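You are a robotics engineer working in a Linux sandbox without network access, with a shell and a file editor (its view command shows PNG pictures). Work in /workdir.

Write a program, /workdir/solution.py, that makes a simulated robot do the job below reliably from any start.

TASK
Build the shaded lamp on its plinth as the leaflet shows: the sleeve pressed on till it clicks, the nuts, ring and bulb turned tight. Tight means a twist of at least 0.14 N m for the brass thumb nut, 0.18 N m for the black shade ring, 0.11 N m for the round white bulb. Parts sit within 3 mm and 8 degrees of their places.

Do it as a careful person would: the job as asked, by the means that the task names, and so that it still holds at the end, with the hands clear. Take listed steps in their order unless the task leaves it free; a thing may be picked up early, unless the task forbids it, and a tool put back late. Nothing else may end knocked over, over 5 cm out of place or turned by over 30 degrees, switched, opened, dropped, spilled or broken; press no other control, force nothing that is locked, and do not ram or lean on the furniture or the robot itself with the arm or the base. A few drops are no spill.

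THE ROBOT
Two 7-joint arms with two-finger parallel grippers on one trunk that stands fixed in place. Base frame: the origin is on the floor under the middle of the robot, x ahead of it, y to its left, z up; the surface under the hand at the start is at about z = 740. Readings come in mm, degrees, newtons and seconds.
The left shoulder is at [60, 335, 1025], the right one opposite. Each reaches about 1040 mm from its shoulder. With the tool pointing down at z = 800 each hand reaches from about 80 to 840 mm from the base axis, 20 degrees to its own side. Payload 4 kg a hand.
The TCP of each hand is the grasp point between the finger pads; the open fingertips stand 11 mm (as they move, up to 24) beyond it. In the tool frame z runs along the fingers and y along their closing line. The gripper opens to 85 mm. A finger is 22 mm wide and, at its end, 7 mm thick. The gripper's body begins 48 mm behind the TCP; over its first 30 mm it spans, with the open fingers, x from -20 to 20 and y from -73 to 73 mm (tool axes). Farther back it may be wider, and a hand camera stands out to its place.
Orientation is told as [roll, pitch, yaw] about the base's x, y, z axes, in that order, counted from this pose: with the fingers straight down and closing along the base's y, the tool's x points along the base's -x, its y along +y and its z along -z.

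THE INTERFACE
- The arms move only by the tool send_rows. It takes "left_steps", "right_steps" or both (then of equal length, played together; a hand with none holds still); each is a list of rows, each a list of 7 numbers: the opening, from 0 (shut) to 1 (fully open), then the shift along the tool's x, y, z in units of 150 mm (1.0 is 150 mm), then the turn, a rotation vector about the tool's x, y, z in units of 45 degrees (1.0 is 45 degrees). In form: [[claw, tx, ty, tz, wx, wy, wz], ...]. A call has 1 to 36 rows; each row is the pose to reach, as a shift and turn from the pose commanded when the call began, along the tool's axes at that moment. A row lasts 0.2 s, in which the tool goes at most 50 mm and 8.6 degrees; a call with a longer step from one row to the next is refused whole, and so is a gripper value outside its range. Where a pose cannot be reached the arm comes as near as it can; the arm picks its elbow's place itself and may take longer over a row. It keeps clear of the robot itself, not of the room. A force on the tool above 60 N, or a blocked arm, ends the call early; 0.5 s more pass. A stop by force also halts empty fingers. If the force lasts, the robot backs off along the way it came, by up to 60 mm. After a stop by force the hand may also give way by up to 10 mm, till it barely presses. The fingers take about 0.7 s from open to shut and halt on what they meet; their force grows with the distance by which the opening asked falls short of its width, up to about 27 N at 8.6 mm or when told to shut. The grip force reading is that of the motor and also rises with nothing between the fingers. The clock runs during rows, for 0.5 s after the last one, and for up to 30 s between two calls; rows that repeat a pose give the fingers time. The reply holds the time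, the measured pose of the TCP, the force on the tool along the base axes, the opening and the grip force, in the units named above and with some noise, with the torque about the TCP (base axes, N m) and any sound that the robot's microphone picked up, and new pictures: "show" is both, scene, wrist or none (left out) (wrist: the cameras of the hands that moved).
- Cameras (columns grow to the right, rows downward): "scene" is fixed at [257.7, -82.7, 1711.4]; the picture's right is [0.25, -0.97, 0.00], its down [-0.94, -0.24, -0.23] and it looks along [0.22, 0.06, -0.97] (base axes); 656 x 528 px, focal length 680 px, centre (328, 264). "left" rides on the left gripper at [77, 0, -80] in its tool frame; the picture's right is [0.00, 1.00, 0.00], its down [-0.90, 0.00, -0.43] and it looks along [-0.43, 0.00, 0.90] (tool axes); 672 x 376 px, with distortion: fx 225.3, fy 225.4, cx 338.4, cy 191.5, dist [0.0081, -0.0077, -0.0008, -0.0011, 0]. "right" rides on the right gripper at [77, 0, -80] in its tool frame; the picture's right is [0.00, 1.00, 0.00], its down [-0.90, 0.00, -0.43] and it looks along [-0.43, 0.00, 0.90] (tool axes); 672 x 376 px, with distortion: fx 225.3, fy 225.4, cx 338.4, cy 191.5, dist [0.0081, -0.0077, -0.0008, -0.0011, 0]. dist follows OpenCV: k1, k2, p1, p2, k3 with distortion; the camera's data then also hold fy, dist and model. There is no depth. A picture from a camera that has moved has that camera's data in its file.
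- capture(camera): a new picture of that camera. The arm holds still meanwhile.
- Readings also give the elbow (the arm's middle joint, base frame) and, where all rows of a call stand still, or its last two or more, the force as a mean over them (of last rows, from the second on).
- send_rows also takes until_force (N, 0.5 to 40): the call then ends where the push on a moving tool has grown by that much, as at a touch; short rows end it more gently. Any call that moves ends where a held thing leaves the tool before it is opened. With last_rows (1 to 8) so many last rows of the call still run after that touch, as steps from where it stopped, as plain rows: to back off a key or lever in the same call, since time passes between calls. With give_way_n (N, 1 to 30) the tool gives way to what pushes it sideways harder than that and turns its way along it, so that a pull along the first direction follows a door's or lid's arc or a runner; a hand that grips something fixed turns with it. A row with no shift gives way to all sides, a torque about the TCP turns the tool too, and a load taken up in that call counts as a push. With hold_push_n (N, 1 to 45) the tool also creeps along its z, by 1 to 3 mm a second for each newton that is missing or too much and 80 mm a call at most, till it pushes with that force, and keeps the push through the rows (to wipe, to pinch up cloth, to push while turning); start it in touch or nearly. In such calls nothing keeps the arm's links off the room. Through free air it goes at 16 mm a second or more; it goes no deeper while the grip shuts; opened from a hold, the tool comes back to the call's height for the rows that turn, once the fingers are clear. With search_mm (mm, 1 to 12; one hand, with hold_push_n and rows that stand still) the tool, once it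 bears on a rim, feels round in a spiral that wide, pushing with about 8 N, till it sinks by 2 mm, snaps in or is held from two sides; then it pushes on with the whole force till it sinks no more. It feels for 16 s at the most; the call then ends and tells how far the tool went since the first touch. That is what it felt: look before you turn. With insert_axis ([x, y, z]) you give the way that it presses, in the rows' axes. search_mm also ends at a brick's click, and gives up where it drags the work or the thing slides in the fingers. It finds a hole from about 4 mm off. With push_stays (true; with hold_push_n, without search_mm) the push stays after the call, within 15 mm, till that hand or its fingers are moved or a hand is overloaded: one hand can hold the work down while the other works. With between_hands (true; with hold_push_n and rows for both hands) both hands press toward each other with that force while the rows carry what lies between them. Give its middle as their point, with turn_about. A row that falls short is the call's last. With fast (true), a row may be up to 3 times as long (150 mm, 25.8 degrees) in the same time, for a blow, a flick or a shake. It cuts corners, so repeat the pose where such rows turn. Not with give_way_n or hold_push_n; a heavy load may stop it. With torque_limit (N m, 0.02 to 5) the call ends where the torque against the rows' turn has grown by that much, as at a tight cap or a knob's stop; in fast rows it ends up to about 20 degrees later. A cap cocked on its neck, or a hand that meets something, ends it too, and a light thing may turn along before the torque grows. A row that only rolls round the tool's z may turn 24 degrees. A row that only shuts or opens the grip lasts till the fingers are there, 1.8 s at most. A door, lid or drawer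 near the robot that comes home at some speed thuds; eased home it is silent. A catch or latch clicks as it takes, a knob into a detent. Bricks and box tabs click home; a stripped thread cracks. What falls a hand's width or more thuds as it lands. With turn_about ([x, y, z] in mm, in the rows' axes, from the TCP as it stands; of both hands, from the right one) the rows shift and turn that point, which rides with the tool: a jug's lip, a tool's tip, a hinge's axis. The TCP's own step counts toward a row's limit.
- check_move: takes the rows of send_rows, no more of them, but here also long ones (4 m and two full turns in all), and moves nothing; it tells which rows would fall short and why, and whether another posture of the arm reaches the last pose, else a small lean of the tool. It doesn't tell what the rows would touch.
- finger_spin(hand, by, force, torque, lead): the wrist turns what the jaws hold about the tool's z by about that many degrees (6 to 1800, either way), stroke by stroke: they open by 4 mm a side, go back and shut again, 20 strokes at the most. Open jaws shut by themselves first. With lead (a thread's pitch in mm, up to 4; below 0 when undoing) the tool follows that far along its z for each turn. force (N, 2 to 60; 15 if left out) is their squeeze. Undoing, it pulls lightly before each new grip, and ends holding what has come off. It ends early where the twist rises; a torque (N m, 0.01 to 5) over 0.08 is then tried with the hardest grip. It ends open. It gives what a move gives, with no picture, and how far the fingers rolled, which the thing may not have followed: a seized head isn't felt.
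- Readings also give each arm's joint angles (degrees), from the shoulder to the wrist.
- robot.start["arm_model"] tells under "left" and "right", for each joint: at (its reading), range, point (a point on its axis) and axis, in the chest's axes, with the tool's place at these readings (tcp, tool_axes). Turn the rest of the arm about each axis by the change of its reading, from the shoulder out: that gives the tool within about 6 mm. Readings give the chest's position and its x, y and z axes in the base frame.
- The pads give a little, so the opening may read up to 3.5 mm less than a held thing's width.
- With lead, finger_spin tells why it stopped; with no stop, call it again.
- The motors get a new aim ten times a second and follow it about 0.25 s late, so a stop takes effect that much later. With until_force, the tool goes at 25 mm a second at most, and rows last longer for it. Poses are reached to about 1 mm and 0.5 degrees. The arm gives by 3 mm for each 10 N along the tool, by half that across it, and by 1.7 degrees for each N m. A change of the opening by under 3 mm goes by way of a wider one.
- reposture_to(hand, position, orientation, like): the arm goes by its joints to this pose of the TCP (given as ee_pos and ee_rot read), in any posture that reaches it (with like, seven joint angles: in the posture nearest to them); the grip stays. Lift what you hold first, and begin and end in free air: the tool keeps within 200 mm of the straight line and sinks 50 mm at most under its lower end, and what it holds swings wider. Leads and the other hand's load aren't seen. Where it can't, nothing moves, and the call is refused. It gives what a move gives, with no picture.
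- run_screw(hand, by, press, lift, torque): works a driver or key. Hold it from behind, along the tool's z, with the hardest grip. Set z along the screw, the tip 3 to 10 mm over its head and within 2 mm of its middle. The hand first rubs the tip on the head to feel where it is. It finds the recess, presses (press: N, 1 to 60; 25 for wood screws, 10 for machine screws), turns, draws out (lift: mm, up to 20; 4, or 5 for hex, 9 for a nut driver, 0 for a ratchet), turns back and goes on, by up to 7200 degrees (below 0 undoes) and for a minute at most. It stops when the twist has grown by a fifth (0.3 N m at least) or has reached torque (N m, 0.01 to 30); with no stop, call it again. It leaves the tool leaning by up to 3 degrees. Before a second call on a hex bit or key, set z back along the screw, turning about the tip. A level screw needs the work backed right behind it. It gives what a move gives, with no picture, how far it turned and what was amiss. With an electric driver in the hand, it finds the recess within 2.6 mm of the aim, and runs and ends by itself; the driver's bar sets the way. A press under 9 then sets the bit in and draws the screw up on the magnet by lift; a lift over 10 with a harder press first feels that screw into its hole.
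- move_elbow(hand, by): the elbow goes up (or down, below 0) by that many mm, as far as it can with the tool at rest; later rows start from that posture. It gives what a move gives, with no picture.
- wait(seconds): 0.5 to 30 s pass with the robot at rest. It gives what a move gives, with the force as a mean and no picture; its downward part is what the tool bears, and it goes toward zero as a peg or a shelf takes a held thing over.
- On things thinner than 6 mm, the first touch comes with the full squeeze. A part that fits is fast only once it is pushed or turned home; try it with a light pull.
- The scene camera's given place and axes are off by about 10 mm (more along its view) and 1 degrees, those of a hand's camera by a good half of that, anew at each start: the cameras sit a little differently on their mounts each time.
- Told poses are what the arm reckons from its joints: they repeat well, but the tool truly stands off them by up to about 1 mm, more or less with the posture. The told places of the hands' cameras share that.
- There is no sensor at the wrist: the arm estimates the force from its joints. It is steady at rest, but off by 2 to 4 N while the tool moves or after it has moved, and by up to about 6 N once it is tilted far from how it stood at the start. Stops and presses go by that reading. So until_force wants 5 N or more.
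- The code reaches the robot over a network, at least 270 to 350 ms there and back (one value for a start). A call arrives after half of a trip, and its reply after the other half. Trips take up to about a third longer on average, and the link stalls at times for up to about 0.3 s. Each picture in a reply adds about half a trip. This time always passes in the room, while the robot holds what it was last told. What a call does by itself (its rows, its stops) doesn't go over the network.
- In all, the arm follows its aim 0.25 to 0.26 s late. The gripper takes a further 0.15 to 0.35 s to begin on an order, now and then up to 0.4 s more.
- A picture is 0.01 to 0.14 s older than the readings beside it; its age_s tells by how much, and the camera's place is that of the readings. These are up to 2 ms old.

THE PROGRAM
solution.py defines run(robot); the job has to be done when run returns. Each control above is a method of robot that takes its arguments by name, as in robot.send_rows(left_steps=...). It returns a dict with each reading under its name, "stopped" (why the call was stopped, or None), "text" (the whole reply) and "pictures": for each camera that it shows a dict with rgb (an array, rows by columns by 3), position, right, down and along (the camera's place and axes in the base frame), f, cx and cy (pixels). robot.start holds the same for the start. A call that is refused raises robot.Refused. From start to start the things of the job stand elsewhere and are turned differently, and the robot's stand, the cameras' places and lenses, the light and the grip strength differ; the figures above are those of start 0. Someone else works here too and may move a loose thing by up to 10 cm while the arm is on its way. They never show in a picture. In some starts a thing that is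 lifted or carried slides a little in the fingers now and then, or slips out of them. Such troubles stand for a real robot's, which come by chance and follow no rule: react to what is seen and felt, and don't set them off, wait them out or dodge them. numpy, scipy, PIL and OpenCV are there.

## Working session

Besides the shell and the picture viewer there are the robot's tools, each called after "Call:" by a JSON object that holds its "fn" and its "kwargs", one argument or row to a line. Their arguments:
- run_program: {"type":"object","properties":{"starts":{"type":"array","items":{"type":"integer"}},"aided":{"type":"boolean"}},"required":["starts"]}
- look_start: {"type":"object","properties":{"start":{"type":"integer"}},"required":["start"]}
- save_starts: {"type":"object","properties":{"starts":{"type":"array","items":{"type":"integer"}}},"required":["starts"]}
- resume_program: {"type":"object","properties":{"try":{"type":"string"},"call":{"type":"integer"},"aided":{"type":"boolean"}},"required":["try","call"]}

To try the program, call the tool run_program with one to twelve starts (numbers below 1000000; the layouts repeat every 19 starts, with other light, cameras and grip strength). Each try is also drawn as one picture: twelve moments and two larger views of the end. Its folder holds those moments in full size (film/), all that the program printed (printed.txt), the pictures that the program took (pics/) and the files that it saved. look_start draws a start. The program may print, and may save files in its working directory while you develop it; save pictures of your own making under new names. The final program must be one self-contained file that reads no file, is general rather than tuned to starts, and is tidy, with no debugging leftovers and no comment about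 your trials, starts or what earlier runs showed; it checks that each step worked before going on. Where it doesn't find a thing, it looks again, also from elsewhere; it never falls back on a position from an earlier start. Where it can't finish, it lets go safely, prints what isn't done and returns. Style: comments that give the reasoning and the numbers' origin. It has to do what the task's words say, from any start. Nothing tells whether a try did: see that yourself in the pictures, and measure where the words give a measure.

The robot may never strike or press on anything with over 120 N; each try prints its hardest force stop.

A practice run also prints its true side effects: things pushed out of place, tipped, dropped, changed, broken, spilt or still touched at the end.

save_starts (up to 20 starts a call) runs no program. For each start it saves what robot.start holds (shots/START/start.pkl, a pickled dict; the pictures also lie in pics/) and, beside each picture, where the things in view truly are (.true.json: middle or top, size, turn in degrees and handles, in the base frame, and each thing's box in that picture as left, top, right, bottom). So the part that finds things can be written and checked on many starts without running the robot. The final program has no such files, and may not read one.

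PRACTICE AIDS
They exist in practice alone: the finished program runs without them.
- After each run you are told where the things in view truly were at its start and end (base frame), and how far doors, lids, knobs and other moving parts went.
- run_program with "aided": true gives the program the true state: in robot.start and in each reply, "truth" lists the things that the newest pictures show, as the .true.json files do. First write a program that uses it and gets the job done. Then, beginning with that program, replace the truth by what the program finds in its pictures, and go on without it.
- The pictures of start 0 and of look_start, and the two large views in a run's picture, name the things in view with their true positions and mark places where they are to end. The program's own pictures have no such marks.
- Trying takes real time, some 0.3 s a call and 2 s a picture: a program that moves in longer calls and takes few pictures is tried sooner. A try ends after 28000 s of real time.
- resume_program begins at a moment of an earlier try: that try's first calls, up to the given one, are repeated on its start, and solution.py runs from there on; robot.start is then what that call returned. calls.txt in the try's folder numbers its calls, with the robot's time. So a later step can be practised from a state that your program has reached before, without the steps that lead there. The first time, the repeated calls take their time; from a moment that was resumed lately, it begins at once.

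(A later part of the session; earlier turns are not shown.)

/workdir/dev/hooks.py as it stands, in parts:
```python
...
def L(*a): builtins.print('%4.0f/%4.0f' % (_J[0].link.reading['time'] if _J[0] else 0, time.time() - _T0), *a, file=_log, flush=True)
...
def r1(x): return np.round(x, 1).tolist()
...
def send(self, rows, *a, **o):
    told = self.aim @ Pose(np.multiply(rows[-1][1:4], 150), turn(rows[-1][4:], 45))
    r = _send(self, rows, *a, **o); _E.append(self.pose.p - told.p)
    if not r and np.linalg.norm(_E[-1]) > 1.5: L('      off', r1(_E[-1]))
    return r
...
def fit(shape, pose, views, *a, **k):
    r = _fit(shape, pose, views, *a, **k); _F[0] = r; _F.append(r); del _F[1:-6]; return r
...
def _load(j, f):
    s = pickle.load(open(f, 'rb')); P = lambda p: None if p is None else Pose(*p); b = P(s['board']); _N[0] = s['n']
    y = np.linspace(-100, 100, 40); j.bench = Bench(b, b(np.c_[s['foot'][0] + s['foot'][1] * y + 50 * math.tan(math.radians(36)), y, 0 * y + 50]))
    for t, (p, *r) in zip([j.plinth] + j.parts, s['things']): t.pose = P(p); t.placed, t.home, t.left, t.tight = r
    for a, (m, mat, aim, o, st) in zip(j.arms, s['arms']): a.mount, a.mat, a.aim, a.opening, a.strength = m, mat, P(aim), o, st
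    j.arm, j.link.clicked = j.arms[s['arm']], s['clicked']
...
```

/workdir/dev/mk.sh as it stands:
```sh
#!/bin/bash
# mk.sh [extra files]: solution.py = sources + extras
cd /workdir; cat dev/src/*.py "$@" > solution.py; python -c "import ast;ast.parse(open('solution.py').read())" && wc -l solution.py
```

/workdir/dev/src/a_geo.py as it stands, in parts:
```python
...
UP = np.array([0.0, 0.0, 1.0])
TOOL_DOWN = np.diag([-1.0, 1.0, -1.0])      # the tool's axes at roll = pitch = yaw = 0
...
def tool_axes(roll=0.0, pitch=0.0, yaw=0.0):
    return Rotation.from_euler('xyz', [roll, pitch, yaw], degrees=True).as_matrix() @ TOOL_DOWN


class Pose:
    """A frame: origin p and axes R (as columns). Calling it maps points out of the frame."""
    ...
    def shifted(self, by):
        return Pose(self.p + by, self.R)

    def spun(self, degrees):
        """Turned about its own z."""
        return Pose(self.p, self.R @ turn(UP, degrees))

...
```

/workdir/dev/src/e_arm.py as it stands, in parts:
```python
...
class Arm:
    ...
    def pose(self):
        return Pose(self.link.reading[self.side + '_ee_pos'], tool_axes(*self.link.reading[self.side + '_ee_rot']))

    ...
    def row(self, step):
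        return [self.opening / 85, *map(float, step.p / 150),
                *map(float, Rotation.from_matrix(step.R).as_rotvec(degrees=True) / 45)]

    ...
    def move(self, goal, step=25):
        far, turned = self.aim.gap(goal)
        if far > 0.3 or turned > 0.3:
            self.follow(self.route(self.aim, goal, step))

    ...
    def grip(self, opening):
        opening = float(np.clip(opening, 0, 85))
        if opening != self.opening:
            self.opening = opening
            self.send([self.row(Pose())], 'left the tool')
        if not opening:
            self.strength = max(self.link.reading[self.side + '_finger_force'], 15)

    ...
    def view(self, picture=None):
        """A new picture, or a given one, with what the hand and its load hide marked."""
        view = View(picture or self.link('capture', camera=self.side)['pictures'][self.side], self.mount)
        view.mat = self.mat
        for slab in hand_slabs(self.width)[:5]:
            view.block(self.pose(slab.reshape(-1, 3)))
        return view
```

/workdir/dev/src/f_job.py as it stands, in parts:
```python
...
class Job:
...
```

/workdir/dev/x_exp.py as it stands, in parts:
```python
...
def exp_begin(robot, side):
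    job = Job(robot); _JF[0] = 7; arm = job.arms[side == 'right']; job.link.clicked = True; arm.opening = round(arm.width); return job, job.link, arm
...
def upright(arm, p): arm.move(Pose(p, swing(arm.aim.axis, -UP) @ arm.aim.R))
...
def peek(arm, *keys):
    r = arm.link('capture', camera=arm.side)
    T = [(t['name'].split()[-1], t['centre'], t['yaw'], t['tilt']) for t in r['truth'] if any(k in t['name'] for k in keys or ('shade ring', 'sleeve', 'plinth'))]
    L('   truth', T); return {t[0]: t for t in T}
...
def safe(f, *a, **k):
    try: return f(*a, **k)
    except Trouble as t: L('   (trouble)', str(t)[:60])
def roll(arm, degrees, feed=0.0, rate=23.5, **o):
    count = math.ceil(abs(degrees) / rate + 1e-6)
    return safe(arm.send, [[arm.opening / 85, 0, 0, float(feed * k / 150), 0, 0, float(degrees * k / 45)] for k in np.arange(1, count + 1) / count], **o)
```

Call:
{"fn": "resume_program", "kwargs": {
  "try": "023_start114",
  "call": 405,
  "aided": true
}}

```text
start 114: the program ran to its end; ended at 858 s after 54 calls; force stops 0; side effects: none; picture: runs/024_start114/film.png
truly, at the start (base frame, mm): porcelain lamp holder middle [600.0, 183.0, 759.0], turned -74.0 degrees; contact insert middle [500.0, 200.0, 761.0], turned -132.0 degrees; enamel lamp shade middle [581.0, -222.0, 763.0], turned -104.0 degrees; brass thumb nut middle [374.0, 177.0, 746.0], turned 19.0 degrees; brass thumb nut middle [477.0, -153.0, 758.0], turned -45.0 degrees; black holder sleeve middle [431.0, 95.0, 772.0], turned -157.0 degrees; black shade ring middle [440.0, -29.0, 758.0], turned 110.0 degrees; round white bulb middle [462.0, -290.0, 791.0], turned -141.0 degrees; orange pin keeper middle [535.0, -363.0, 758.0], turned -90.0 degrees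; flat mains blade middle [545.0, -421.0, 766.0], turned -90.0 degrees; green circuit board middle [465.0, -425.0, 766.0], turned -90.0 degrees; lamp plinth middle [575.0, -40.0, 769.0], turned -90.0 degrees; shaded lamp work board middle [525.0, -40.0, 757.0], turned -90.0 degrees; flat mains blade middle [545.0, -459.0, 766.0], turned -90.0 degrees; shaded lamp leaflet middle [781.0, -57.0, 873.0], turned -87.0 degrees; night light back shell middle [541.0, -555.0, 783.0], turned -90.0 degrees
truly, at the end (base frame, mm): porcelain lamp holder middle [575.0, -39.0, 781.0], turned -91.0 degrees; contact insert middle [576.0, -40.0, 789.0], turned -134.0 degrees; enamel lamp shade middle [575.0, -40.0, 816.0], turned -49.0 degrees; black holder sleeve middle [576.0, -39.0, 808.0], turned -162.0 degrees; black shade ring middle [576.0, -39.0, 813.0], turned 99.0 degrees; round white bulb middle [576.0, -39.0, 845.0], turned 45.0 degrees; lamp plinth middle [575.0, -40.0, 769.0], turned -91.0 degrees; shaded lamp work board middle [525.0, -40.0, 757.0], turned -90.0 degrees; shaded lamp leaflet middle [781.0, -57.0, 873.0], turned -87.0 degrees; orange pin keeper middle [535.0, -363.0, 758.0], turned -90.0 degrees; flat mains blade middle [545.0, -421.0, 766.0], turned -90.0 degrees; green circuit board middle [465.0, -425.0, 766.0], turned -90.0 degrees; flat mains blade middle [545.0, -459.0, 766.0], turned -90.0 degrees
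```

```bash
cd /workdir; cat > dev/sl.sh <<'EOF'
#!/bin/bash
# sl.sh RUN_startS: compact experiment log
grep -v ' pic ' /workdir/runs/$1/log.txt | sed -E "s/^ *([0-9]+)\/ *[0-9]+ +/\1 /; s/, /,/g; s/\.0([],])/\1/g; s/[()']//g; s/ hand://" | cut -c1-${W:-200}
EOF
chmod +x dev/sl.sh; dev/sl.sh 024_start114
```

```text
785 truth [sleeve,[575,-40,808],-143,0,bulb,[575,-40,847],-140,0,plinth,[575,-40,769],-91,0]
787 2 R 1  [575.5,-40.2,874.6] [0,0.1,-74.8] F [-0.1,0.2,1.3] Tz -0.14 w 52.8 0.1 j [52]  
788 3 R 3  [575.5,-40,874.4] [0.3,-0.3,-27.6] F [1.9,0.5,2.5] Tz -0.02 w 52.8 0.0 j [87]  
788 truth [sleeve,[575,-40,808],-143,0,bulb,[575,-40,847],-140,0,plinth,[575,-40,769],-91,0]
790 5 R 1  [575.3,-40.2,874.8] [0.2,-0.3,-27.3] F [2.3,0.3,3] Tz -0.18 w 44.8 10.5 j [87]  
790 truth [sleeve,[575,-40,808],-143,0,bulb,[575,-40,847],-140,0,plinth,[575,-40,769],-91,0]
793 7 R 5  [575.3,-40.3,874.5] [0.3,-0.2,-52.4] F [1.1,-1.6,2.1] Tz -0.14 w 44.8 5.6 j [63]  
793 truth [sleeve,[575,-40,808],-143,0,bulb,[575,-40,846],-165,0,plinth,[575,-40,769],-91,0]
795 9 R 5  [575.2,-40.4,874.3] [0.3,-0.1,-77.7] F [-0.3,-0.2,1.3] Tz -0.13 w 44.8 5.5 j [40]  
795 truth [sleeve,[575,-40,808],-143,0,bulb,[575,-40,846],169,0,plinth,[575,-40,769],-91,0]
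797 11 R 5  [575,-40.2,873.8] [0.3,0,-102.6] F [0.5,-0.3,1.1] Tz -0.21 w 44.8 5.5 j [16]  
797 truth [sleeve,[575,-40,808],-143,0,bulb,[575,-40,846],144,0,plinth,[575,-40,769],-91,0]
800 13 R 5  [574.9,-40.2,873.6] [0.3,0,-127.5] F [0.1,-2,1.6] Tz 0.01 w 44.8 5.1 j [-7]  
800 truth [sleeve,[575,-40,808],-143,0,bulb,[575,-40,846],120,0,plinth,[575,-40,769],-91,0]
802 15 R 5  [574.9,-40.1,873.3] [0.2,0,-152.5] F [-0.5,-2.8,0.8] Tz -0.1 w 44.8 5.5 j [-30]  
802 truth [sleeve,[575,-40,808],-143,0,bulb,[575,-40,845],95,0,plinth,[575,-40,769],-91,0]
804 17 R 5  [574.9,-39.9,873] [0.2,0,-177.5] F [-1.3,-1.7,2] Tz -0.09 w 44.8 5.7 j [-53]  
804 truth [sleeve,[575,-40,808],-143,0,bulb,[575,-40,845],70,0,plinth,[575,-40,769],-91,0]
807 19 R 5  [575.6,-39.4,873.1] [0.1,0.3,157.5] F [2.3,-1.4,1.8] Tz -0.09 w 44.8 5.2 j [-76]  [heard: pop]
807 truth [sleeve,[576,-39,808],-162,0,bulb,[576,-39,845],45,0,plinth,[575,-40,769],-91,0]
807 RESNAP 14 18
809 21 R 1  [575.6,-39.5,873.1] [0,0.3,157.6] F [2.2,-1.1,2] Tz -0.17 w 52.8 0.1 j [-76]  
811 22 R 1  [575.6,-39.4,873.3] [0.1,0.3,157.6] F [1.8,-1.3,1.8] Tz -0.08 w 44.8 26.2 j [-76]  
811 truth [sleeve,[576,-39,808],-162,0,bulb,[576,-39,845],45,0,plinth,[575,-40,769],-91,0]
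813 24 R 5  [574.7,-39.9,887] [0.1,0.3,157.6] F [1.7,-0.2,-1.6] Tz -0.21 w 44.8 26.4 j [-76]  
813 truth [sleeve,[575,-40,821],-162,0,bulb,[575,-40,858],45,0,plinth,[575,-40,769],-91,0]
816 26 R 8 f10 [575.6,-39.5,874.2] [0.1,0.3,157.6] F [0.5,-0.6,5.2] Tz -0.09 w 44.8 26.5 j [-76]  
816 off [0,0,2.1]
816 truth [sleeve,[576,-39,809],-162,0,bulb,[576,-39,846],45,0,plinth,[575,-40,769],-91,0]
819 28 R 8 f18 [575.6,-39.1,873.2] [0.2,0.5,157.5] F [-2.1,-2.7,16.2] Tz -0.14 w 44.8 27.0 j [-76]  
819 off [-0,0.4,9.1]
819 truth [sleeve,[576,-39,808],-162,0,bulb,[576,-39,845],45,0,plinth,[575,-40,769],-91,0]
822 30 R 1  [575.5,-39.2,873.2] [0.2,0.5,157.5] F [1.5,0,1.8] Tz -0.09 w 52.8 0.0 j [-76]  
822 off [-0.1,0.3,9.1]
823 31 R 1  [575,-39.6,875.5] [-0.3,0.3,157.5] F [1.4,-0.5,1.1] Tz -0.16 w 52.8 0.0 j [-76]  
824 32 R 1  [575.5,-39.6,872.5] [-0.3,0.4,157.5] F [2.1,-0.5,2.8] Tz -0.08 w 52.8 0.1 j [-76]  
824 clicked False
824 RESNAP 20 25
826 33 R 1  [575.4,-39.4,872.9] [-0.2,0.4,157.5] F [2.3,-0.3,2.3] Tz -0.19 w 44.8 26.8 j [-76]  
826 truth [sleeve,[576,-39,808],-162,0,bulb,[576,-39,845],45,0,plinth,[575,-40,769],-91,0]
829 35 R 7  [575.3,-40,893.1] [-0.3,0.4,157.5] F [0.9,-0.6,-1.4] Tz -0.33 w 44.8 27.1 j [-75]  
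829 truth [sleeve,[576,-40,828],-162,0,bulb,[576,-40,866],45,0,plinth,[575,-40,769],-91,0]
833 37 R 11 f10 [575.2,-39.7,874] [-0.2,0.4,157.5] F [0.2,-0.6,5.8] Tz -0.04 w 44.8 26.3 j [-75]  
833 off [-0.3,-0.1,2.5]
833 truth [sleeve,[576,-39,809],-162,0,bulb,[576,-39,846],45,0,plinth,[575,-40,769],-91,0]
836 39 R 8 f25 [575.4,-39.2,872.7] [-0.1,0.5,157.5] F [-2.6,-2,16] Tz -0.12 w 44.8 26.8 j [-76]  
836 off [-0.1,0.4,9.2]
836 truth [sleeve,[576,-39,808],-162,0,bulb,[576,-39,845],45,0,plinth,[575,-40,769],-91,0]
838 41 R 1  [575.3,-39.2,872.7] [-0.1,0.6,157.5] F [0.3,0,2.5] Tz -0.15 w 52.8 0.1 j [-76]  
838 off [-0.2,0.4,9.2]
839 42 R 1  [575.7,-39.2,876] [0,0.1,157.5] F [1.2,-0.4,1.9] Tz -0.15 w 52.8 0.0 j [-75]  
840 43 R 1  [575.4,-40.2,872.5] [0.1,0.1,157.5] F [0.8,0.1,2.8] Tz -0.12 w 52.8 0.0 j [-75]  
840 clicked False
840 RESNAP 26 30
842 44 R 1  [575.5,-39.3,873.3] [0,0.1,157.5] F [0.9,0.2,2.2] Tz -0.03 w 44.8 26.6 j [-75]  
842 truth [sleeve,[576,-39,808],-162,0,bulb,[576,-39,845],45,0,plinth,[575,-40,769],-91,0]
845 46 R 9  [575.6,-39.9,899.1] [0,0.2,157.5] F [0.6,0.8,-0.1] Tz -0.2 w 44.8 26.2 j [-74]  
845 truth [sleeve,[576,-40,833],-162,0,bulb,[576,-40,871],45,0,plinth,[575,-40,769],-91,0]
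849 48 R 14 f10 [575.3,-39.3,874.2] [0.1,0.2,157.5] F [0.8,-0.4,6.5] Tz 0.04 w 44.8 27.0 j [-75]  
849 off [-0.1,0.9,2.7]
849 truth [sleeve,[576,-39,809],-162,0,bulb,[576,-39,846],45,0,plinth,[575,-40,769],-91,0]
852 50 R 8 f30 [575.9,-39.2,873.2] [0.1,0.3,157.5] F [-2.2,-2.2,18.4] Tz -0.01 w 44.8 26.9 j [-75]  
852 off [0.5,1,9.7]
852 truth [sleeve,[576,-39,808],-162,0,bulb,[576,-39,845],45,0,plinth,[575,-40,769],-91,0]
856 52 R 1  [575.9,-39.3,873.2] [0.1,0.4,157.5] F [1.6,0.6,4.1] Tz 0.05 w 52.8 0.2 j [-75]  
856 off [0.5,0.9,9.7]
857 53 R 1  [575.4,-39.5,876.1] [0.1,0.4,157.4] F [1.5,1,3.5] Tz -0.13 w 52.8 0.0 j [-75]  
858 54 R 1  [575.6,-39.5,872.5] [0.1,0.4,157.5] F [1.1,0.9,4] Tz 0.02 w 52.8 0.1 j [-75]  
858 clicked False
858 aim error median [0.2 0.4 0.6]
```

```bash
cd /workdir; for r in 020 021 022; do echo == $r; dev/sl.sh ${r}_start114 | grep -A7 RESNAP | grep -E 'RESNAP| f1[0-9] |off|clicked' | head -32; done; echo; W=220 dev/sl.sh 018_start114 | grep -B6 -A3 'heard: snap' | head -40
```

```text
== 020
680 RESNAP
687 24 L 7 f10 [576,-39.8,838.8] [0,0.1,61.6] F [0.3,0.3,0.4] Tz 0.13 w 54.5 26.0 j []  
690 25 L 7 f18 [576,-40.1,837.7] [0,0,61.6] F [-1.9,1.3,9.7] Tz 0.13 w 54.5 26.3 j []  [heard: snap]
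690 off [0.5,-0.5,6.1]
701 RESNAP
709 38 L 7 f10 [575.6,-40.5,838.9] [-0.1,0.1,61.6] F [-0.5,0.9,3.3] Tz -0.07 w 54.5 26.6 j []  
709 off [-0.1,-0,2.2]
711 39 L 7 f18 [575.9,-40.7,837.8] [-0.1,0.1,61.6] F [-1.2,0.8,9.5] Tz -0.05 w 54.5 26.8 j []  [heard: snap]
711 off [0.2,-0.2,7.1]
== 021
670 RESNAP
678 17 L 7 f10 [575.7,-39.8,839.4] [0.1,0.2,61.2] F [-0.7,0.8,2] Tz 0.19 w 54.5 26.5 j []  
678 off [0.1,0.4,2.5]
680 18 L 6 f18 [575.8,-40.1,838.5] [0,0.2,61.2] F [-2.2,2.4,9.3] Tz 0.27 w 54.5 27.1 j []  [heard: snap]
680 off [0.2,0.1,7.6]
693 RESNAP
700 31 L 7 f10 [575.5,-40.3,839.4] [0,0.2,61.2] F [-0.3,0.6,2.7] Tz 0.1 w 54.5 26.8 j []  
700 off [0.3,-0.2,2.1]
702 32 L 6 f18 [575.8,-40.3,838.6] [0,0.2,61.2] F [-2.2,2.4,10.7] Tz 0.06 w 54.5 26.5 j []  [heard: snap]
702 off [0.6,-0.2,7.3]
719 RESNAP
726 47 L 7 f10 [575.7,-39.7,838.9] [0,0.2,61.2] F [0.2,1.4,3.4] Tz 0.26 w 54.0 26.6 j []  
726 off [0.2,0.3,1.9]
728 48 L 6 f18 [576.1,-39.8,837.9] [0.1,0.2,61.2] F [-1.2,2.5,9.2] Tz -0.05 w 54.0 27.1 j []  [heard: snap]
728 off [0.6,0.2,6.9]
736 RESNAP
744 58 L 7 f10 [576.1,-40.1,839.1] [0.1,0.1,61.1] F [-0.2,0.7,1.8] Tz 0.19 w 54.0 26.3 j []  
744 off [0.6,0.1,2]
746 59 L 6 f18 [576.1,-40.2,838] [0.1,0.1,61.1] F [-2.5,3.2,10.8] Tz 0.12 w 54.0 26.2 j []  [heard: snap]
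746 off [0.6,-0,6.9]
756 RESNAP
763 70 L 7 f10 [575.9,-40.1,838.3] [0,0.1,61.1] F [-0.9,0.3,1.6] Tz 0.18 w 54.0 26.9 j []  
763 off [1.2,-0.7,1.5]
765 71 L 6 f18 [575.7,-39.8,837.4] [0,0.1,61.1] F [-2,1.4,8.9] Tz 0.2 w 54.0 26.6 j []  [heard: snap]
765 off [1,-0.4,6.6]
== 022
710 RESNAP
718 30 L 7 f10 [575,-40.1,832.2] [0.3,0.1,53.2] F [-0.5,0.9,2.4] Tz 0.06 w 54.5 26.3 j [34,56,-3,58,3,67,90]  
720 31 L 6 f18 [575.2,-40.3,831.2] [0.3,0.1,53.2] F [-2.6,2.2,9.9] Tz 0.08 w 54.5 26.5 j [34,56,-3,57,3,67,90]  [heard: snap]
720 off [0,0.1,6.4]
752 RESNAP
760 66 L 7 f10 [576,-40,832.4] [0.4,0.2,152.6] F [-0.6,1,0.9] Tz 0.25 w 56.0 26.7 j [59,66,64,60,-56,82,20]  
762 67 L 6 f18 [576,-40.2,831] [0.5,0.3,152.6] F [-2.3,0.6,9.2] Tz 0.14 w 56.0 26.7 j [59,66,63,60,-56,81,20]  [heard: snap]
762 off [-0,-0.6,5.9]

550 < see_held moved [0,-0.1,2.6] 0.0deg shares [0.45,0.47,0.29,0.47] [574.6,-39.4,834.2] tilt 0 | err [-0.4,0.6,-0.8] true tilt 0
550 > find_lamp sleeve
550 < find_lamp holder moved [0.2,0.2,-0.3] 0.15deg share 0.57 n 578 [575.5,-39.7,781.2] tilt 0 | err [-0.5,0.3,0.2] true tilt 0
552 261 L 1  [575.8,-39.5,850.9] [-0.1,-0.1,90.8] F [-0.5,0.7,-0.3] Tz 0.07 w 39.6 26.8 j7 65.1  
554 262 L 9 f6 [575.5,-39.4,836.2] [-0.2,-0.1,90.8] F [-0.8,0.1,3.6] Tz 0.03 w 39.6 26.7 j7 65.2  
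554 off [0.2,-0.1,2.3]
556 263 L 6 f18 [576,-39.4,834.9] [-0.1,-0.1,90.8] F [-2.9,1.9,10.1] Tz 0.05 w 39.6 26.9 j7 65.3  [heard: snap]
556 off [0.7,-0.1,5.5]
558 264 L 1  [575.9,-39.4,834.8] [-0.1,-0.1,90.8] F [-0.2,0.2,0.7] Tz 0.09 w 47.6 0.0 j7 65.2  
560 265 L 3  [575.4,-39.2,863.5] [-0.1,-0.1,90.8] F [0.7,0.2,0.4] Tz 0.11 w 47.6 0.0 j7 64.5  
```

```bash
cd /workdir; cat > w/e6.py <<'EOF'
K = ('sleeve', 'bulb', 'plinth')
AX = np.array([575.2, -39.8])
def resnap3(arm):
    for k in range(2):
        if arm.link.clicked: return
        L('RESNAP3'); arm.grip(53); z = peek(arm, *K)['bulb'][1][2]; upright(arm, [*AX, z + 27]); p = arm.aim; arm.grip(0)
        arm.move(p.shifted(12 * UP), 3); safe(arm.feel, p.shifted(-1 * UP), 10, 2); arm.grip(48); peek(arm, *K)
        arm.move(Pose([*AX, 846], p.R), 4); safe(arm.feel, Pose([*AX, 839], p.R), 10, 2)
        if not arm.link.clicked: safe(arm.feel, Pose([*AX, 831], p.R), 18, 1)
        peek(arm, *K); arm.move(p, 6); arm.grip(53); L('clicked', arm.link.clicked)
def jroll(arm, deg):
    g = arm.link.reading; j = list(g[arm.side + '_joint angles']); j[6] += arm.out * deg
    goal = arm.pose.spun(deg); rot = Rotation.from_matrix(goal.R @ TOOL_DOWN.T).as_euler('xyz', degrees=True)
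    arm.link('reposture_to', hand=arm.side, position=goal.p.tolist(), orientation=rot.tolist(), like=j); arm.aim = arm.pose
    L('     joints', arm.link.reading[arm.side + '_joint angles'])
def _run(robot):
    job, link, arm = exp_begin(robot, 'right'); _JF[0] = 6
    upright(arm, [*AX, 874]); L('     joints', link.reading['right_joint angles'])
    for d in (-90, 240, -240, 90): safe(jroll, arm, d)
    for yaw in (-90, -180):
        for sign in (1, -1):
            arm.move(Pose([*AX, 874], tool_axes(yaw=yaw))); base = arm.aim
            for d in (3.5, 4.5, 5.5, 6.5, 7.5):
                L('offset', yaw, sign * d); arm.move(base @ Pose([0, sign * d, 0]), 0.5); peek(arm, *K)
                if not link.clicked: break
            arm.move(base, 1); peek(arm, *K); resnap3(arm)
            if not link.clicked: return
EOF
dev/mk.sh dev/hooks.py dev/x_exp.py w/e6.py
```

```text
1659 solution.py
```

Call:
{"fn": "resume_program", "kwargs": {
  "try": "023_start114",
  "call": 405,
  "aided": true
}}

```text
start 114: the program ran to its end; ended at 856 s after 30 calls; force stops 0; side effects: none; picture: runs/025_start114/film.png
truly, at the start (base frame, mm): porcelain lamp holder middle [600.0, 183.0, 759.0], turned -74.0 degrees; contact insert middle [500.0, 200.0, 761.0], turned -132.0 degrees; enamel lamp shade middle [581.0, -222.0, 763.0], turned -104.0 degrees; brass thumb nut middle [374.0, 177.0, 746.0], turned 19.0 degrees; brass thumb nut middle [477.0, -153.0, 758.0], turned -45.0 degrees; black holder sleeve middle [431.0, 95.0, 772.0], turned -157.0 degrees; black shade ring middle [440.0, -29.0, 758.0], turned 110.0 degrees; round white bulb middle [462.0, -290.0, 791.0], turned -141.0 degrees; orange pin keeper middle [535.0, -363.0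, 758.0], turned -90.0 degrees; flat mains blade middle [545.0, -421.0, 766.0], turned -90.0 degrees; green circuit board middle [465.0, -425.0, 766.0], turned -90.0 degrees; lamp plinth middle [575.0, -40.0, 769.0], turned -90.0 degrees; shaded lamp work board middle [525.0, -40.0, 757.0], turned -90.0 degrees; flat mains blade middle [545.0, -459.0, 766.0], turned -90.0 degrees; shaded lamp leaflet middle [781.0, -57.0, 873.0], turned -87.0 degrees; night light back shell middle [541.0, -555.0, 783.0], turned -90.0 degrees
truly, at the end (base frame, mm): porcelain lamp holder middle [575.0, -40.0, 781.0], turned -91.0 degrees; enamel lamp shade middle [575.0, -40.0, 816.0], turned -31.0 degrees; brass thumb nut middle [576.0, 6.0, 786.0], turned -74.0 degrees; black holder sleeve middle [575.0, -40.0, 808.0], turned -143.0 degrees; black shade ring middle [575.0, -40.0, 813.0], turned 118.0 degrees; round white bulb middle [575.0, -40.0, 847.0], turned -140.0 degrees; lamp plinth middle [575.0, -40.0, 769.0], turned -91.0 degrees; shaded lamp work board middle [525.0, -40.0, 757.0], turned -90.0 degrees; shaded lamp leaflet middle [781.0, -57.0, 873.0], turned -87.0 degrees; orange pin keeper middle [535.0, -363.0, 758.0], turned -90.0 degrees; flat mains blade middle [545.0, -421.0, 766.0], turned -90.0 degrees; green circuit board middle [465.0, -425.0, 766.0], turned -90.0 degrees; flat mains blade middle [545.0, -459.0, 766.0], turned -90.0 degrees
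route(self.aim, goal, step))
    ~~~~~~~~~~~^^^^^^^^^^^^^^^^^^^^^^^^^^^^^^^^^^
  File "solution.py", line 872, in follow
    if self.send([self.row(here.inverse() @ pose) for pose in poses[:count]], **options):
       ~~~~~~~~~^^^^^^^^^^^^^^^^^^^^^^^^^^^^^^^^^^^^^^^^^^^^^^^^^^^^^^^^^^^^^^^^^^^^^^^^
  File "solution.py", line 1559, in send
    r = _send(self, rows, *a, **o); _E.append(self.pose.p - told.p)
  File "solution.py", line 859, in send
    raise Trouble(stopped)
<run_path>.Trouble: stopped in row 4 (right hand): the held thing left the tool; the commanded pose is now the measured one
```

```bash
cd /workdir; dev/sl.sh 025_start114
```

```text
786 1 R 1  [575.8,-40.2,874.6] [0,0.1,-74.8] F [0.4,0.4,1.3] Tz -0.28 w 52.8 0.1 j [52]  
786 joints [9,54.6,-46,66.8,37.7,72.9,52.5]
792 2 R reposture_to  [576.3,-39.8,875] [0.3,0,15.3] F [0.8,0,2.9] Tz -0.1 w 52.8 0.0 j [142]  
792 joints [8.6,54.9,-47,66.7,38.4,73.2,142.3]
805 3 R reposture_to  [576.3,-39.7,875.6] [-0.2,-0.2,135.5] F [2.2,-0.3,2.5] Tz -0.21 w 52.8 0.1 j [-96]  
805 joints [10,53.5,-42.8,66.8,34.8,71.8,-95.5]
818 4 R reposture_to  [576.4,-40,875.4] [0.5,0,15.2] F [0.4,0,0.9] Tz -0.23 w 52.8 0.0 j [144]  
818 joints [9.8,53.7,-43.2,66.8,35,71.9,144.2]
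824 5 R reposture_to  [576.5,-40.1,875.8] [0,0.4,-74.7] F [2,-1.8,0.9] Tz -0.18 w 52.8 0.1 j [54]  
824 joints [9.9,53.6,-42.9,66.7,34.8,71.9,54.5]
825 6 R 2  [575.4,-39.9,874.1] [-0.1,0,-90.1] F [1.6,0.7,0.8] Tz -0.19 w 52.8 0.0 j [40]  
825 offset -90 3.5
827 7 R 8  [578.1,-40,873.8] [-0.1,0.1,-89.9] F [0.2,1.3,1.1] Tz -0.04 w 52.8 0.1 j [41]  
827 truth [sleeve,[575,-40,808],-143,0,bulb,[575,-40,847],-140,0,plinth,[575,-40,769],-91,0]
827 offset -90 4.5
829 9 R 3  [579,-40,873.9] [-0.1,0.1,-89.9] F [0,0.9,0.9] Tz -0.17 w 52.8 0.0 j [41]  
829 truth [sleeve,[575,-40,808],-143,0,bulb,[575,-40,847],-140,0,plinth,[575,-40,769],-91,0]
829 offset -90 5.5
831 11 R 3  [580,-39.9,873.8] [-0.2,0,-89.9] F [-3,0.1,1] Tz -0.07 w 53.6 1.1 j [41]  
831 truth [sleeve,[575,-40,808],-143,0,bulb,[575,-40,847],-140,0,plinth,[575,-40,769],-91,0]
831 offset -90 6.5
833 13 R 3  [580.1,-39.9,873.8] [-0.2,0,-89.9] F [-3,0,1.4] Tz -0.1 w 53.6 1.7 j [41]  
833 off [-1.6,-0.1,-0.2]
833 truth [sleeve,[575,-40,808],-143,0,bulb,[575,-40,847],-140,0,plinth,[575,-40,770],-91,0]
833 offset -90 7.5
835 15 R 3  [582.3,-40.1,874.2] [-0.1,0.1,-89.9] F [-1.2,1,0.9] Tz -0.04 w 53.2 0.3 j [42]  [heard: pop]
835 truth [sleeve,[576,-40,810],-143,2,bulb,[578,-40,848],-140,2,plinth,[575,-40,769],-91,0]
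838 17 R 8  [575.4,-40.2,873.5] [-0.1,0,-89.9] F [0.6,0,0.8] Tz -0.03 w 52.8 0.0 j [41]  
838 truth [sleeve,[575,-40,809],-143,0,bulb,[575,-40,848],-140,0,plinth,[575,-40,769],-91,0]
838 RESNAP3
838 truth [sleeve,[575,-40,809],-143,0,bulb,[575,-40,848],-140,0,plinth,[575,-40,769],-91,0]
840 20 R 1  [575.5,-40.1,874.6] [-0.1,0.1,-89.9] F [0.4,0.2,0.4] Tz -0.15 w 52.8 0.1 j [41]  
842 21 R 1  [575.6,-40.1,874.9] [-0.1,0.1,-89.9] F [0.1,0.3,0.5] Tz -0.12 w 44.8 26.3 j [41]  
844 22 R 4  [575.1,-39.9,887.1] [-0.1,0,-89.9] F [-0.4,1.6,-1.9] Tz -0.32 w 44.8 26.9 j [41]  
846 23 R 7 f10 [575.3,-39.5,874.9] [-0.1,0,-89.9] F [-0.6,1.3,2.4] Tz -0.01 w 44.8 26.3 j [41]  
847 24 R 1  [575.2,-39.8,873.9] [-0.1,0.1,-89.9] F [0.5,2,1.2] Tz -0.02 w 48.0 0.1 j [41]  
847 truth [sleeve,[575,-39,809],-143,0,bulb,[575,-39,848],-140,0,plinth,[575,-40,769],-91,0]
850 26 R 7  [574.8,-39.8,845.8] [-0.2,0,-89.9] F [2.4,2.1,3.1] Tz 0.08 w 48.0 0.0 j [40]  
852 27 R 4 f10 [575.2,-39.2,841.5] [-0.1,0.1,-89.9] F [1.9,1.7,5.9] Tz 0.08 w 48.0 0.2 j [40]  
852 off [0,0.6,2.5]
854 28 R 8 f18 [575.6,-39.3,840.1] [-0.2,0.1,-89.9] F [-1.3,0.8,16.4] Tz 0.0 w 49.1 3.0 j [39]  [heard: snap]
854 off [0.4,0.5,9.1]
854 truth [sleeve,[575,-40,808],-143,0,bulb,[575,-39,847],-140,0,plinth,[575,-40,769],-91,0]
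856 30 R 8  [575,-40.4,842.7] [-0.1,0,-89.9] F [0.1,1.8,2.7] Tz 0.01 w 48.0 0.0 j [40] row 4 right the held thing left the tool; cmd is now the measured one 
856 Traceback most recent call last:
  File "solution.py",line 1606,in run
    try: _runrobot
         ~~~~^^^^^^^
  File "solution.py",line 1658,in _run
    arm.movebase,1; peekarm,*K; resnap3arm
                                      ~~~~~~~^^^^^
  File "solution.py",line 1642,in resnap3
    peekarm,*K; arm.movep,6; arm.grip53; Lclicked,arm.link.clicked
                   ~~~~~~~~^^^^^^
  File "solution.py",line 885,in move
    self.followself.routeself.aim,goal,step
    ~~~~~~~~~~~^^^^^^^^^^^^^^^^^^^^^^^^^^^^^^^^^^
  File "solution.py",line 872,in follow
    if self.send[self.rowhere.inverse @ pose for pose in poses[:count]],**options:
       ~~~~~~~~~^^^^^^^^^^^^^^^^^^^^^^^^^^^^^^^^^^^^^^^^^^^^^^^^^^^^^^^^^^^^^^^^^^^^^^^^
  File "solution.py",line 1559,in send
    r = _sendself,rows,*a,**o; _E.appendself.pose.p - told.p
  File "solution.py",line 859,in send
    raise Troublestopped
<run_path>.Trouble: stopped in row 4 right the held thing left the tool; the commanded pose is now the measured one

856 aim error median [0.4  0.25 0.2 ]
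```

```bash
cd /workdir
cat > w/ecommon.py <<'EOF'
K = ('sleeve', 'bulb', 'plinth')
AX = np.array([575.2, -39.8])
def begin405(robot):
    job = Job(robot); _JF[0] = 6; _load(job, '/workdir/runs/023_start114/state_44.pkl'); _N[0] = 0
    arm = job.arm = job.arms[1]
    for a in job.arms: a.aim, a.opening = a.pose, round(a.width)
    bulb = job.parts[-1]; bulb.placed = True; bulb.pose = Pose([*AX, 807.7]); job.link.clicked = True
    return job, job.link, arm, bulb
def resnap3(arm):
    for k in range(2):
        if arm.link.clicked: return
        L('RESNAP3'); arm.grip(53); z = peek(arm, *K)['bulb'][1][2]; upright(arm, [*AX, z + 27]); p = arm.aim; arm.grip(0)
        arm.move(p.shifted(12 * UP), 3); safe(arm.feel, p.shifted(-1 * UP), 10, 2); arm.grip(48)
        arm.move(Pose([*AX, 846], p.R), 4); safe(arm.feel, Pose([*AX, 839], p.R), 10, 2)
        if not arm.link.clicked: safe(arm.feel, Pose([*AX, 831], p.R), 18, 1)
        safe(arm.move, Pose([*AX, 846], p.R), 3); arm.grip(53); safe(arm.move, p, 6); arm.move(p, 6); L('clicked', arm.link.clicked)
def joints(arm): L('        J', arm.link.reading[arm.side + '_joint angles'], 'err', r1(arm.pose.p - arm.aim.p))
EOF
cat > w/e7.py <<'EOF'
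def _run(robot):
    job, link, arm, bulb = begin405(robot); ring = job.parts[-2]; _JF[0] = 7
    for z in (874, 900):
        views = []
        upright(arm, [*AX, z]); arm.roll(-135 - arm.wound)
        for k in range(4):
            if k: arm.roll(90)
            v = arm.view(); views.append(v)
            for t, cov in ((bulb, [ring]), (ring, [bulb])):
                p, share, n = fit(t.shape, Pose([*AX, t.pose.p[2]]), [v], (2, 2, 0.01), (0.01,) * 3, 3, cov)
                L('  view', t.name, np.round(p.p, 2), round(share, 2), round(n))
        for t, cov in ((bulb, [ring]), (ring, [bulb])):
            for vs_ in (views, views[::2], views[1::2]):
                p, share, n = fit(t.shape, Pose([*AX, t.pose.p[2]]), vs_, (2, 2, 2), (0.01,) * 3, 3, cov)
                L('  ALL', t.name, np.round(p.p, 2), round(share, 2), round(n))
    upright(arm, [*AX, 900]); still = [arm.row(Pose())]
    for rep in range(2):
        arm.roll(-100 - arm.wound); joints(arm)
        for k in range(3): arm.send(still * 3); joints(arm)
        for k in range(8): arm.roll(12, 3.6); joints(arm)
        for k in range(3): arm.send(still * 3); joints(arm)
        for k in range(3): arm.roll(45, 3.6); joints(arm)
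EOF
dev/mk.sh dev/hooks.py dev/x_exp.py w/ecommon.py w/e7.py
```

```text
1671 solution.py
```

Call:
{"fn": "resume_program", "kwargs": {
  "try": "023_start114",
  "call": 405
}}

```text
start 114: the program ran to its end; ended at 864 s after 54 calls; force stops 0; side effects: none; picture: runs/026_start114/film.png
truly, at the start (base frame, mm): porcelain lamp holder middle [600.0, 183.0, 759.0], turned -74.0 degrees; contact insert middle [500.0, 200.0, 761.0], turned -132.0 degrees; enamel lamp shade middle [581.0, -222.0, 763.0], turned -104.0 degrees; brass thumb nut middle [374.0, 177.0, 746.0], turned 19.0 degrees; brass thumb nut middle [477.0, -153.0, 758.0], turned -45.0 degrees; black holder sleeve middle [431.0, 95.0, 772.0], turned -157.0 degrees; black shade ring middle [440.0, -29.0, 758.0], turned 110.0 degrees; round white bulb middle [462.0, -290.0, 791.0], turned -141.0 degrees; orange pin keeper middle [535.0, -363.0, 758.0], turned -90.0 degrees; flat mains blade middle [545.0, -421.0, 766.0], turned -90.0 degrees; green circuit board middle [465.0, -425.0, 766.0], turned -90.0 degrees; lamp plinth middle [575.0, -40.0, 769.0], turned -90.0 degrees; shaded lamp work board middle [525.0, -40.0, 757.0], turned -90.0 degrees; flat mains blade middle [545.0, -459.0, 766.0], turned -90.0 degrees; shaded lamp leaflet middle [781.0, -57.0, 873.0], turned -87.0 degrees; night light back shell middle [541.0, -555.0, 783.0], turned -90.0 degrees
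truly, at the end (base frame, mm): enamel lamp shade middle [575.0, -41.0, 816.0], turned -31.0 degrees; black holder sleeve middle [575.0, -40.0, 808.0], turned -143.0 degrees; black shade ring middle [575.0, -40.0, 813.0], turned 118.0 degrees; round white bulb middle [575.0, -40.0, 847.0], turned -140.0 degrees; lamp plinth middle [575.0, -40.0, 769.0], turned -91.0 degrees; shaded lamp work board middle [525.0, -40.0, 757.0], turned -90.0 degrees; shaded lamp leaflet middle [781.0, -57.0, 873.0], turned -87.0 degrees; orange pin keeper middle [535.0, -363.0, 758.0], turned -90.0 degrees; flat mains blade middle [545.0, -421.0, 766.0], turned -90.0 degrees; green circuit board middle [465.0, -425.0, 766.0], turned -90.0 degrees; flat mains blade middle [545.0, -459.0, 766.0], turned -90.0 degrees
```

```bash
cd /workdir; dev/sl.sh 026_start114 | sed -E 's/ F \[.*//' | awk '/ J /{printf " %s\n",$0; next}{printf "%s%s",(p?"\n":""),$0; p=1} / J /{p=0}' | grep -v '^$' | cut -c1-150
```

```text
786 1 R 1  [575.8,-40.2,874.6] [0,0.1,-74.8]
789 2 R 4  [576.3,-39.3,874.2] [0.1,-0.3,7.9]
789 view bulb [575.49 -40.32 807.7 ] 0.43 124
789 view shade ring [575.2  -40.51 806.99] 0.55 170
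791 4 R 4  [576.1,-40.6,874.7] [0.1,0,-83.1]
791 view bulb [574.75 -41.31 807.7 ] 0.43 124
791 view shade ring [574.55 -40.75 806.99] 0.55 165
794 6 R 4  [575.7,-40.1,874] [0.1,0.3,-172.7]
794 view bulb [574.29 -39.7  807.7 ] 0.38 124
794 view shade ring [574.54 -39.81 806.99] 0.55 166
797 8 R 4  [575.6,-40.1,874.1] [-0.5,-0.1,97.3]
797 view bulb [574.98 -38.83 807.7 ] 0.4 131
797 view shade ring [574.86 -39.44 806.99] 0.56 168
797 ALL bulb [574.85 -40.05 808.87] 0.39 497
797 ALL bulb [574.92 -40.09 808.24] 0.37 246
797 ALL bulb [574.85 -40.11 808.99] 0.48 251
797 ALL shade ring [574.79 -40.08 807.87] 0.49 669
797 ALL shade ring [574.85 -40.16 807.48] 0.48 336
797 ALL shade ring [574.77 -40.01 808.14] 0.5 334
798 10 R 2  [575.5,-40.2,900.4] [-0.5,-0.1,97.5]
802 11 R 10  [576.2,-40.4,900.7] [0.2,-0.1,-50.3]
802 view bulb [574.88 -40.46 807.7 ] 0.51 119
802 view shade ring [574.9  -40.52 806.99] 0.54 157
806 13 R 4  [574.9,-39.8,899.8] [0.1,0.4,-140.2]
806 view bulb [573.89 -40.15 807.7 ] 0.47 119
806 view shade ring [574.32 -39.77 806.99] 0.6 156
808 15 R 4  [575,-39.6,899.4] [-0.3,0.3,129.6]
808 view bulb [574.34 -39.1  807.7 ] 0.48 120
808 view shade ring [574.56 -39.51 806.99] 0.55 158
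812 17 R 4  [576.1,-40.5,900.4] [-0.3,-0.2,39.7]
812 view bulb [575.38 -39.32 807.7 ] 0.47 119
812 view shade ring [575.19 -39.7  806.99] 0.58 160
812 ALL bulb [574.68 -39.8  808.88] 0.48 477
812 ALL bulb [574.69 -39.85 808.86] 0.47 238
812 ALL bulb [574.69 -39.74 808.9 ] 0.48 238
812 ALL shade ring [574.7  -39.82 808.19] 0.54 632
812 ALL shade ring [574.72 -39.97 808.48] 0.53 314
812 ALL shade ring [574.75 -39.71 807.96] 0.57 315
816 19 R 10  [575.7,-40,900.6] [0.5,0.2,-89.1] 816 J [2.7,63.5,-73.3,65,59.4,87.1,27.9] err [0.4,-0.1,0.5]
818 20 R 3  [575.6,-39.9,900.4] [0.4,0.1,-89.2] 818 J [2.7,63.4,-73.2,64.9,59.3,87.1,27.8] err [0.3,0,0.3]
819 21 R 3  [575.6,-39.9,900.3] [0.4,0.1,-89.2] 819 J [2.7,63.4,-73.2,64.9,59.3,87.1,27.8] err [0.3,0,0.2]
821 22 R 3  [575.6,-39.9,900.4] [0.4,0.1,-89.2] 821 J [2.7,63.4,-73.2,64.9,59.3,87.1,27.8] err [0.3,0,0.3]
822 23 R 1  [576,-40,899.9] [0.4,0.1,-100.9] 822 J [3.1,62.4,-70.8,64.9,57.4,85.9,16.9] err [0.7,-0.1,-0.1]
823 24 R 1  [575.7,-39.9,899.9] [0.4,0,-112.8] 823 J [3.6,61.3,-68.3,64.8,55.3,84.8,5.9] err [0.4,0,0]
824 25 R 1  [575.6,-39.5,900] [0.5,0.1,-125] 824 J [3.9,60.9,-67.3,64.8,54.6,84.3,-6] err [0.3,0.4,0.2]
825 26 R 1  [575.5,-40.1,899.8] [0.1,0.4,-137.2] 825 J [4,59.7,-65,65.1,52.2,82.8,-17.1] err [0.2,-0.2,0.2]
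826 27 R 1  [575.8,-40.4,899.7] [0.1,0.4,-148.9] 826 J [4.3,59.2,-63.7,65.1,51.2,82.2,-28.4] err [0.5,-0.5,0.2]
827 28 R 1  [575.5,-39.3,899.7] [0.1,0.4,-160.9] 827 J [5.1,58.2,-61,64.9,49,81.1,-39.3] err [0.2,0.6,0.3]
828 29 R 1  [575.9,-40.3,899.3] [0.1,0.4,-173.1] 828 J [5.8,57,-58.1,65,46.7,80,-50.3] err [0.6,-0.4,0]
829 30 R 1  [575.9,-39.8,899.6] [0.1,0.4,174.9] 829 J [6.3,56.5,-56.7,64.8,45.5,79.5,-61.7] err [0.6,0.1,0.4]
831 31 R 3  [575.6,-39.7,899.3] [0.1,0.4,175] 831 J [6.3,56.6,-56.7,64.8,45.5,79.5,-61.6] err [0.3,0.2,0.1]
832 32 R 3  [575.6,-39.7,899.3] [0.1,0.4,175] 832 J [6.3,56.6,-56.7,64.8,45.5,79.5,-61.6] err [0.3,0.2,0.1]
834 33 R 3  [575.6,-39.7,899.3] [0.1,0.4,175] 834 J [6.3,56.6,-56.7,64.8,45.5,79.5,-61.6] err [0.3,0.2,0.1]
835 34 R 2  [575.9,-39.2,898.9] [-0.2,0,129.9] 835 J [17.8,47.7,-24.6,65.4,19,70.5,-91.5] err [0.6,0.7,0.2]
837 35 R 2  [575.4,-39.5,898.5] [-0.1,0.2,85] 837 J [34.3,45.2,10.1,66.2,-7.4,69.2,-119.5] err [0.1,0.4,0.2]
838 36 R 2  [575.2,-39.8,898.3] [-0.2,-0.1,40] 838 J [49.9,50,44.5,67.4,-33.6,74.9,-147.9] err [-0.1,0.1,0.5]
843 37 R 11  [576,-40.2,898.3] [0.5,0.1,-71.8] 843 J [4.7,58.4,-61.6,65.3,49.5,80.9,49.6] err [0.7,-0.3,0.5]
844 38 R 3  [575.7,-39.8,898.2] [0.5,0.1,-71.9] 844 J [4.8,58.4,-61.5,65.3,49.4,81,49.4] err [0.4,0.1,0.4]
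846 39 R 3  [575.7,-39.8,898.2] [0.5,0.1,-71.9] 846 J [4.8,58.4,-61.5,65.3,49.4,81,49.4] err [0.4,0.1,0.4]
847 40 R 3  [575.7,-39.8,898.2] [0.5,0.1,-71.9] 847 J [4.8,58.4,-61.5,65.3,49.4,81,49.4] err [0.4,0.1,0.4]
848 41 R 1  [575.1,-39.1,897.8] [0.3,0.1,-84.2] 848 J [5.5,57.4,-58.8,65.3,47.2,79.9,38.3] err [-0.2,0.8,0.1]
849 42 R 1  [575.8,-39.9,897.9] [0.4,0.1,-96.3] 849 J [6.2,56.3,-56.1,65.3,45,78.7,27.3] err [0.5,0,0.3]
850 43 R 1  [575.7,-40.1,897.4] [0.4,0.1,-108.2] 850 J [6.6,55.9,-54.9,65.3,44.1,78.3,15.9] err [0.4,-0.2,-0.1]
851 44 R 1  [575.6,-39.9,897.5] [0.4,0.1,-120.2] 851 J [7.5,54.9,-52.1,65.2,41.8,77.4,5.1] err [0.3,0,0.2]
852 45 R 1  [575.9,-40.5,897.1] [0.4,0,-132.3] 852 J [8.4,54,-49.2,65.1,39.4,76.5,-5.7] err [0.6,-0.6,-0.1]
853 46 R 1  [575.5,-40,897.6] [0,0.4,-144.1] 853 J [8.6,53.4,-47.9,65.4,38,75.6,-16.7] err [0.2,-0.1,0.5]
854 47 R 1  [575.6,-40.1,897.6] [0,0.4,-156.1] 854 J [9.6,52.5,-44.9,65.5,35.6,74.7,-27.4] err [0.3,-0.2,0.6]
856 48 R 1  [575.9,-39.6,897.5] [0,0.3,-168.2] 856 J [10.8,51.6,-41.8,65.4,33.2,74,-38.1] err [0.6,0.3,0.6]
857 49 R 3  [575.7,-39.8,897.2] [0.1,0.3,-168.1] 857 J [10.8,51.7,-41.9,65.4,33.2,74,-38.1] err [0.4,0.1,0.3]
858 50 R 3  [575.7,-39.7,897.2] [0.1,0.3,-168.1] 858 J [10.8,51.7,-41.9,65.4,33.2,74,-38.1] err [0.4,0.2,0.3]
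860 51 R 3  [575.7,-39.7,897.2] [0.1,0.3,-168.1] 860 J [10.8,51.7,-41.9,65.4,33.2,74,-38.1] err [0.4,0.2,0.3]
861 52 R 2  [575.6,-39.4,897] [-0.3,0.2,146.7] 861 J [24.9,45.5,-9,66.3,7,68.3,-67.2] err [0.3,0.5,0.6]
863 53 R 2  [576.2,-39.4,896.4] [-0.3,-0.2,101.6] 863 J [41.6,46.4,25.6,67.2,-19.6,70.2,-94.9] err [0.9,0.5,0.4]
864 54 R 2  [575.5,-39.7,895.9] [-0.2,-0.2,57] 864 J [55,54.6,59,68.1,-45.2,79.7,-124.2] err [0.2,0.2,0.4]
864 aim error median [0.4  0.22 0.31]
```

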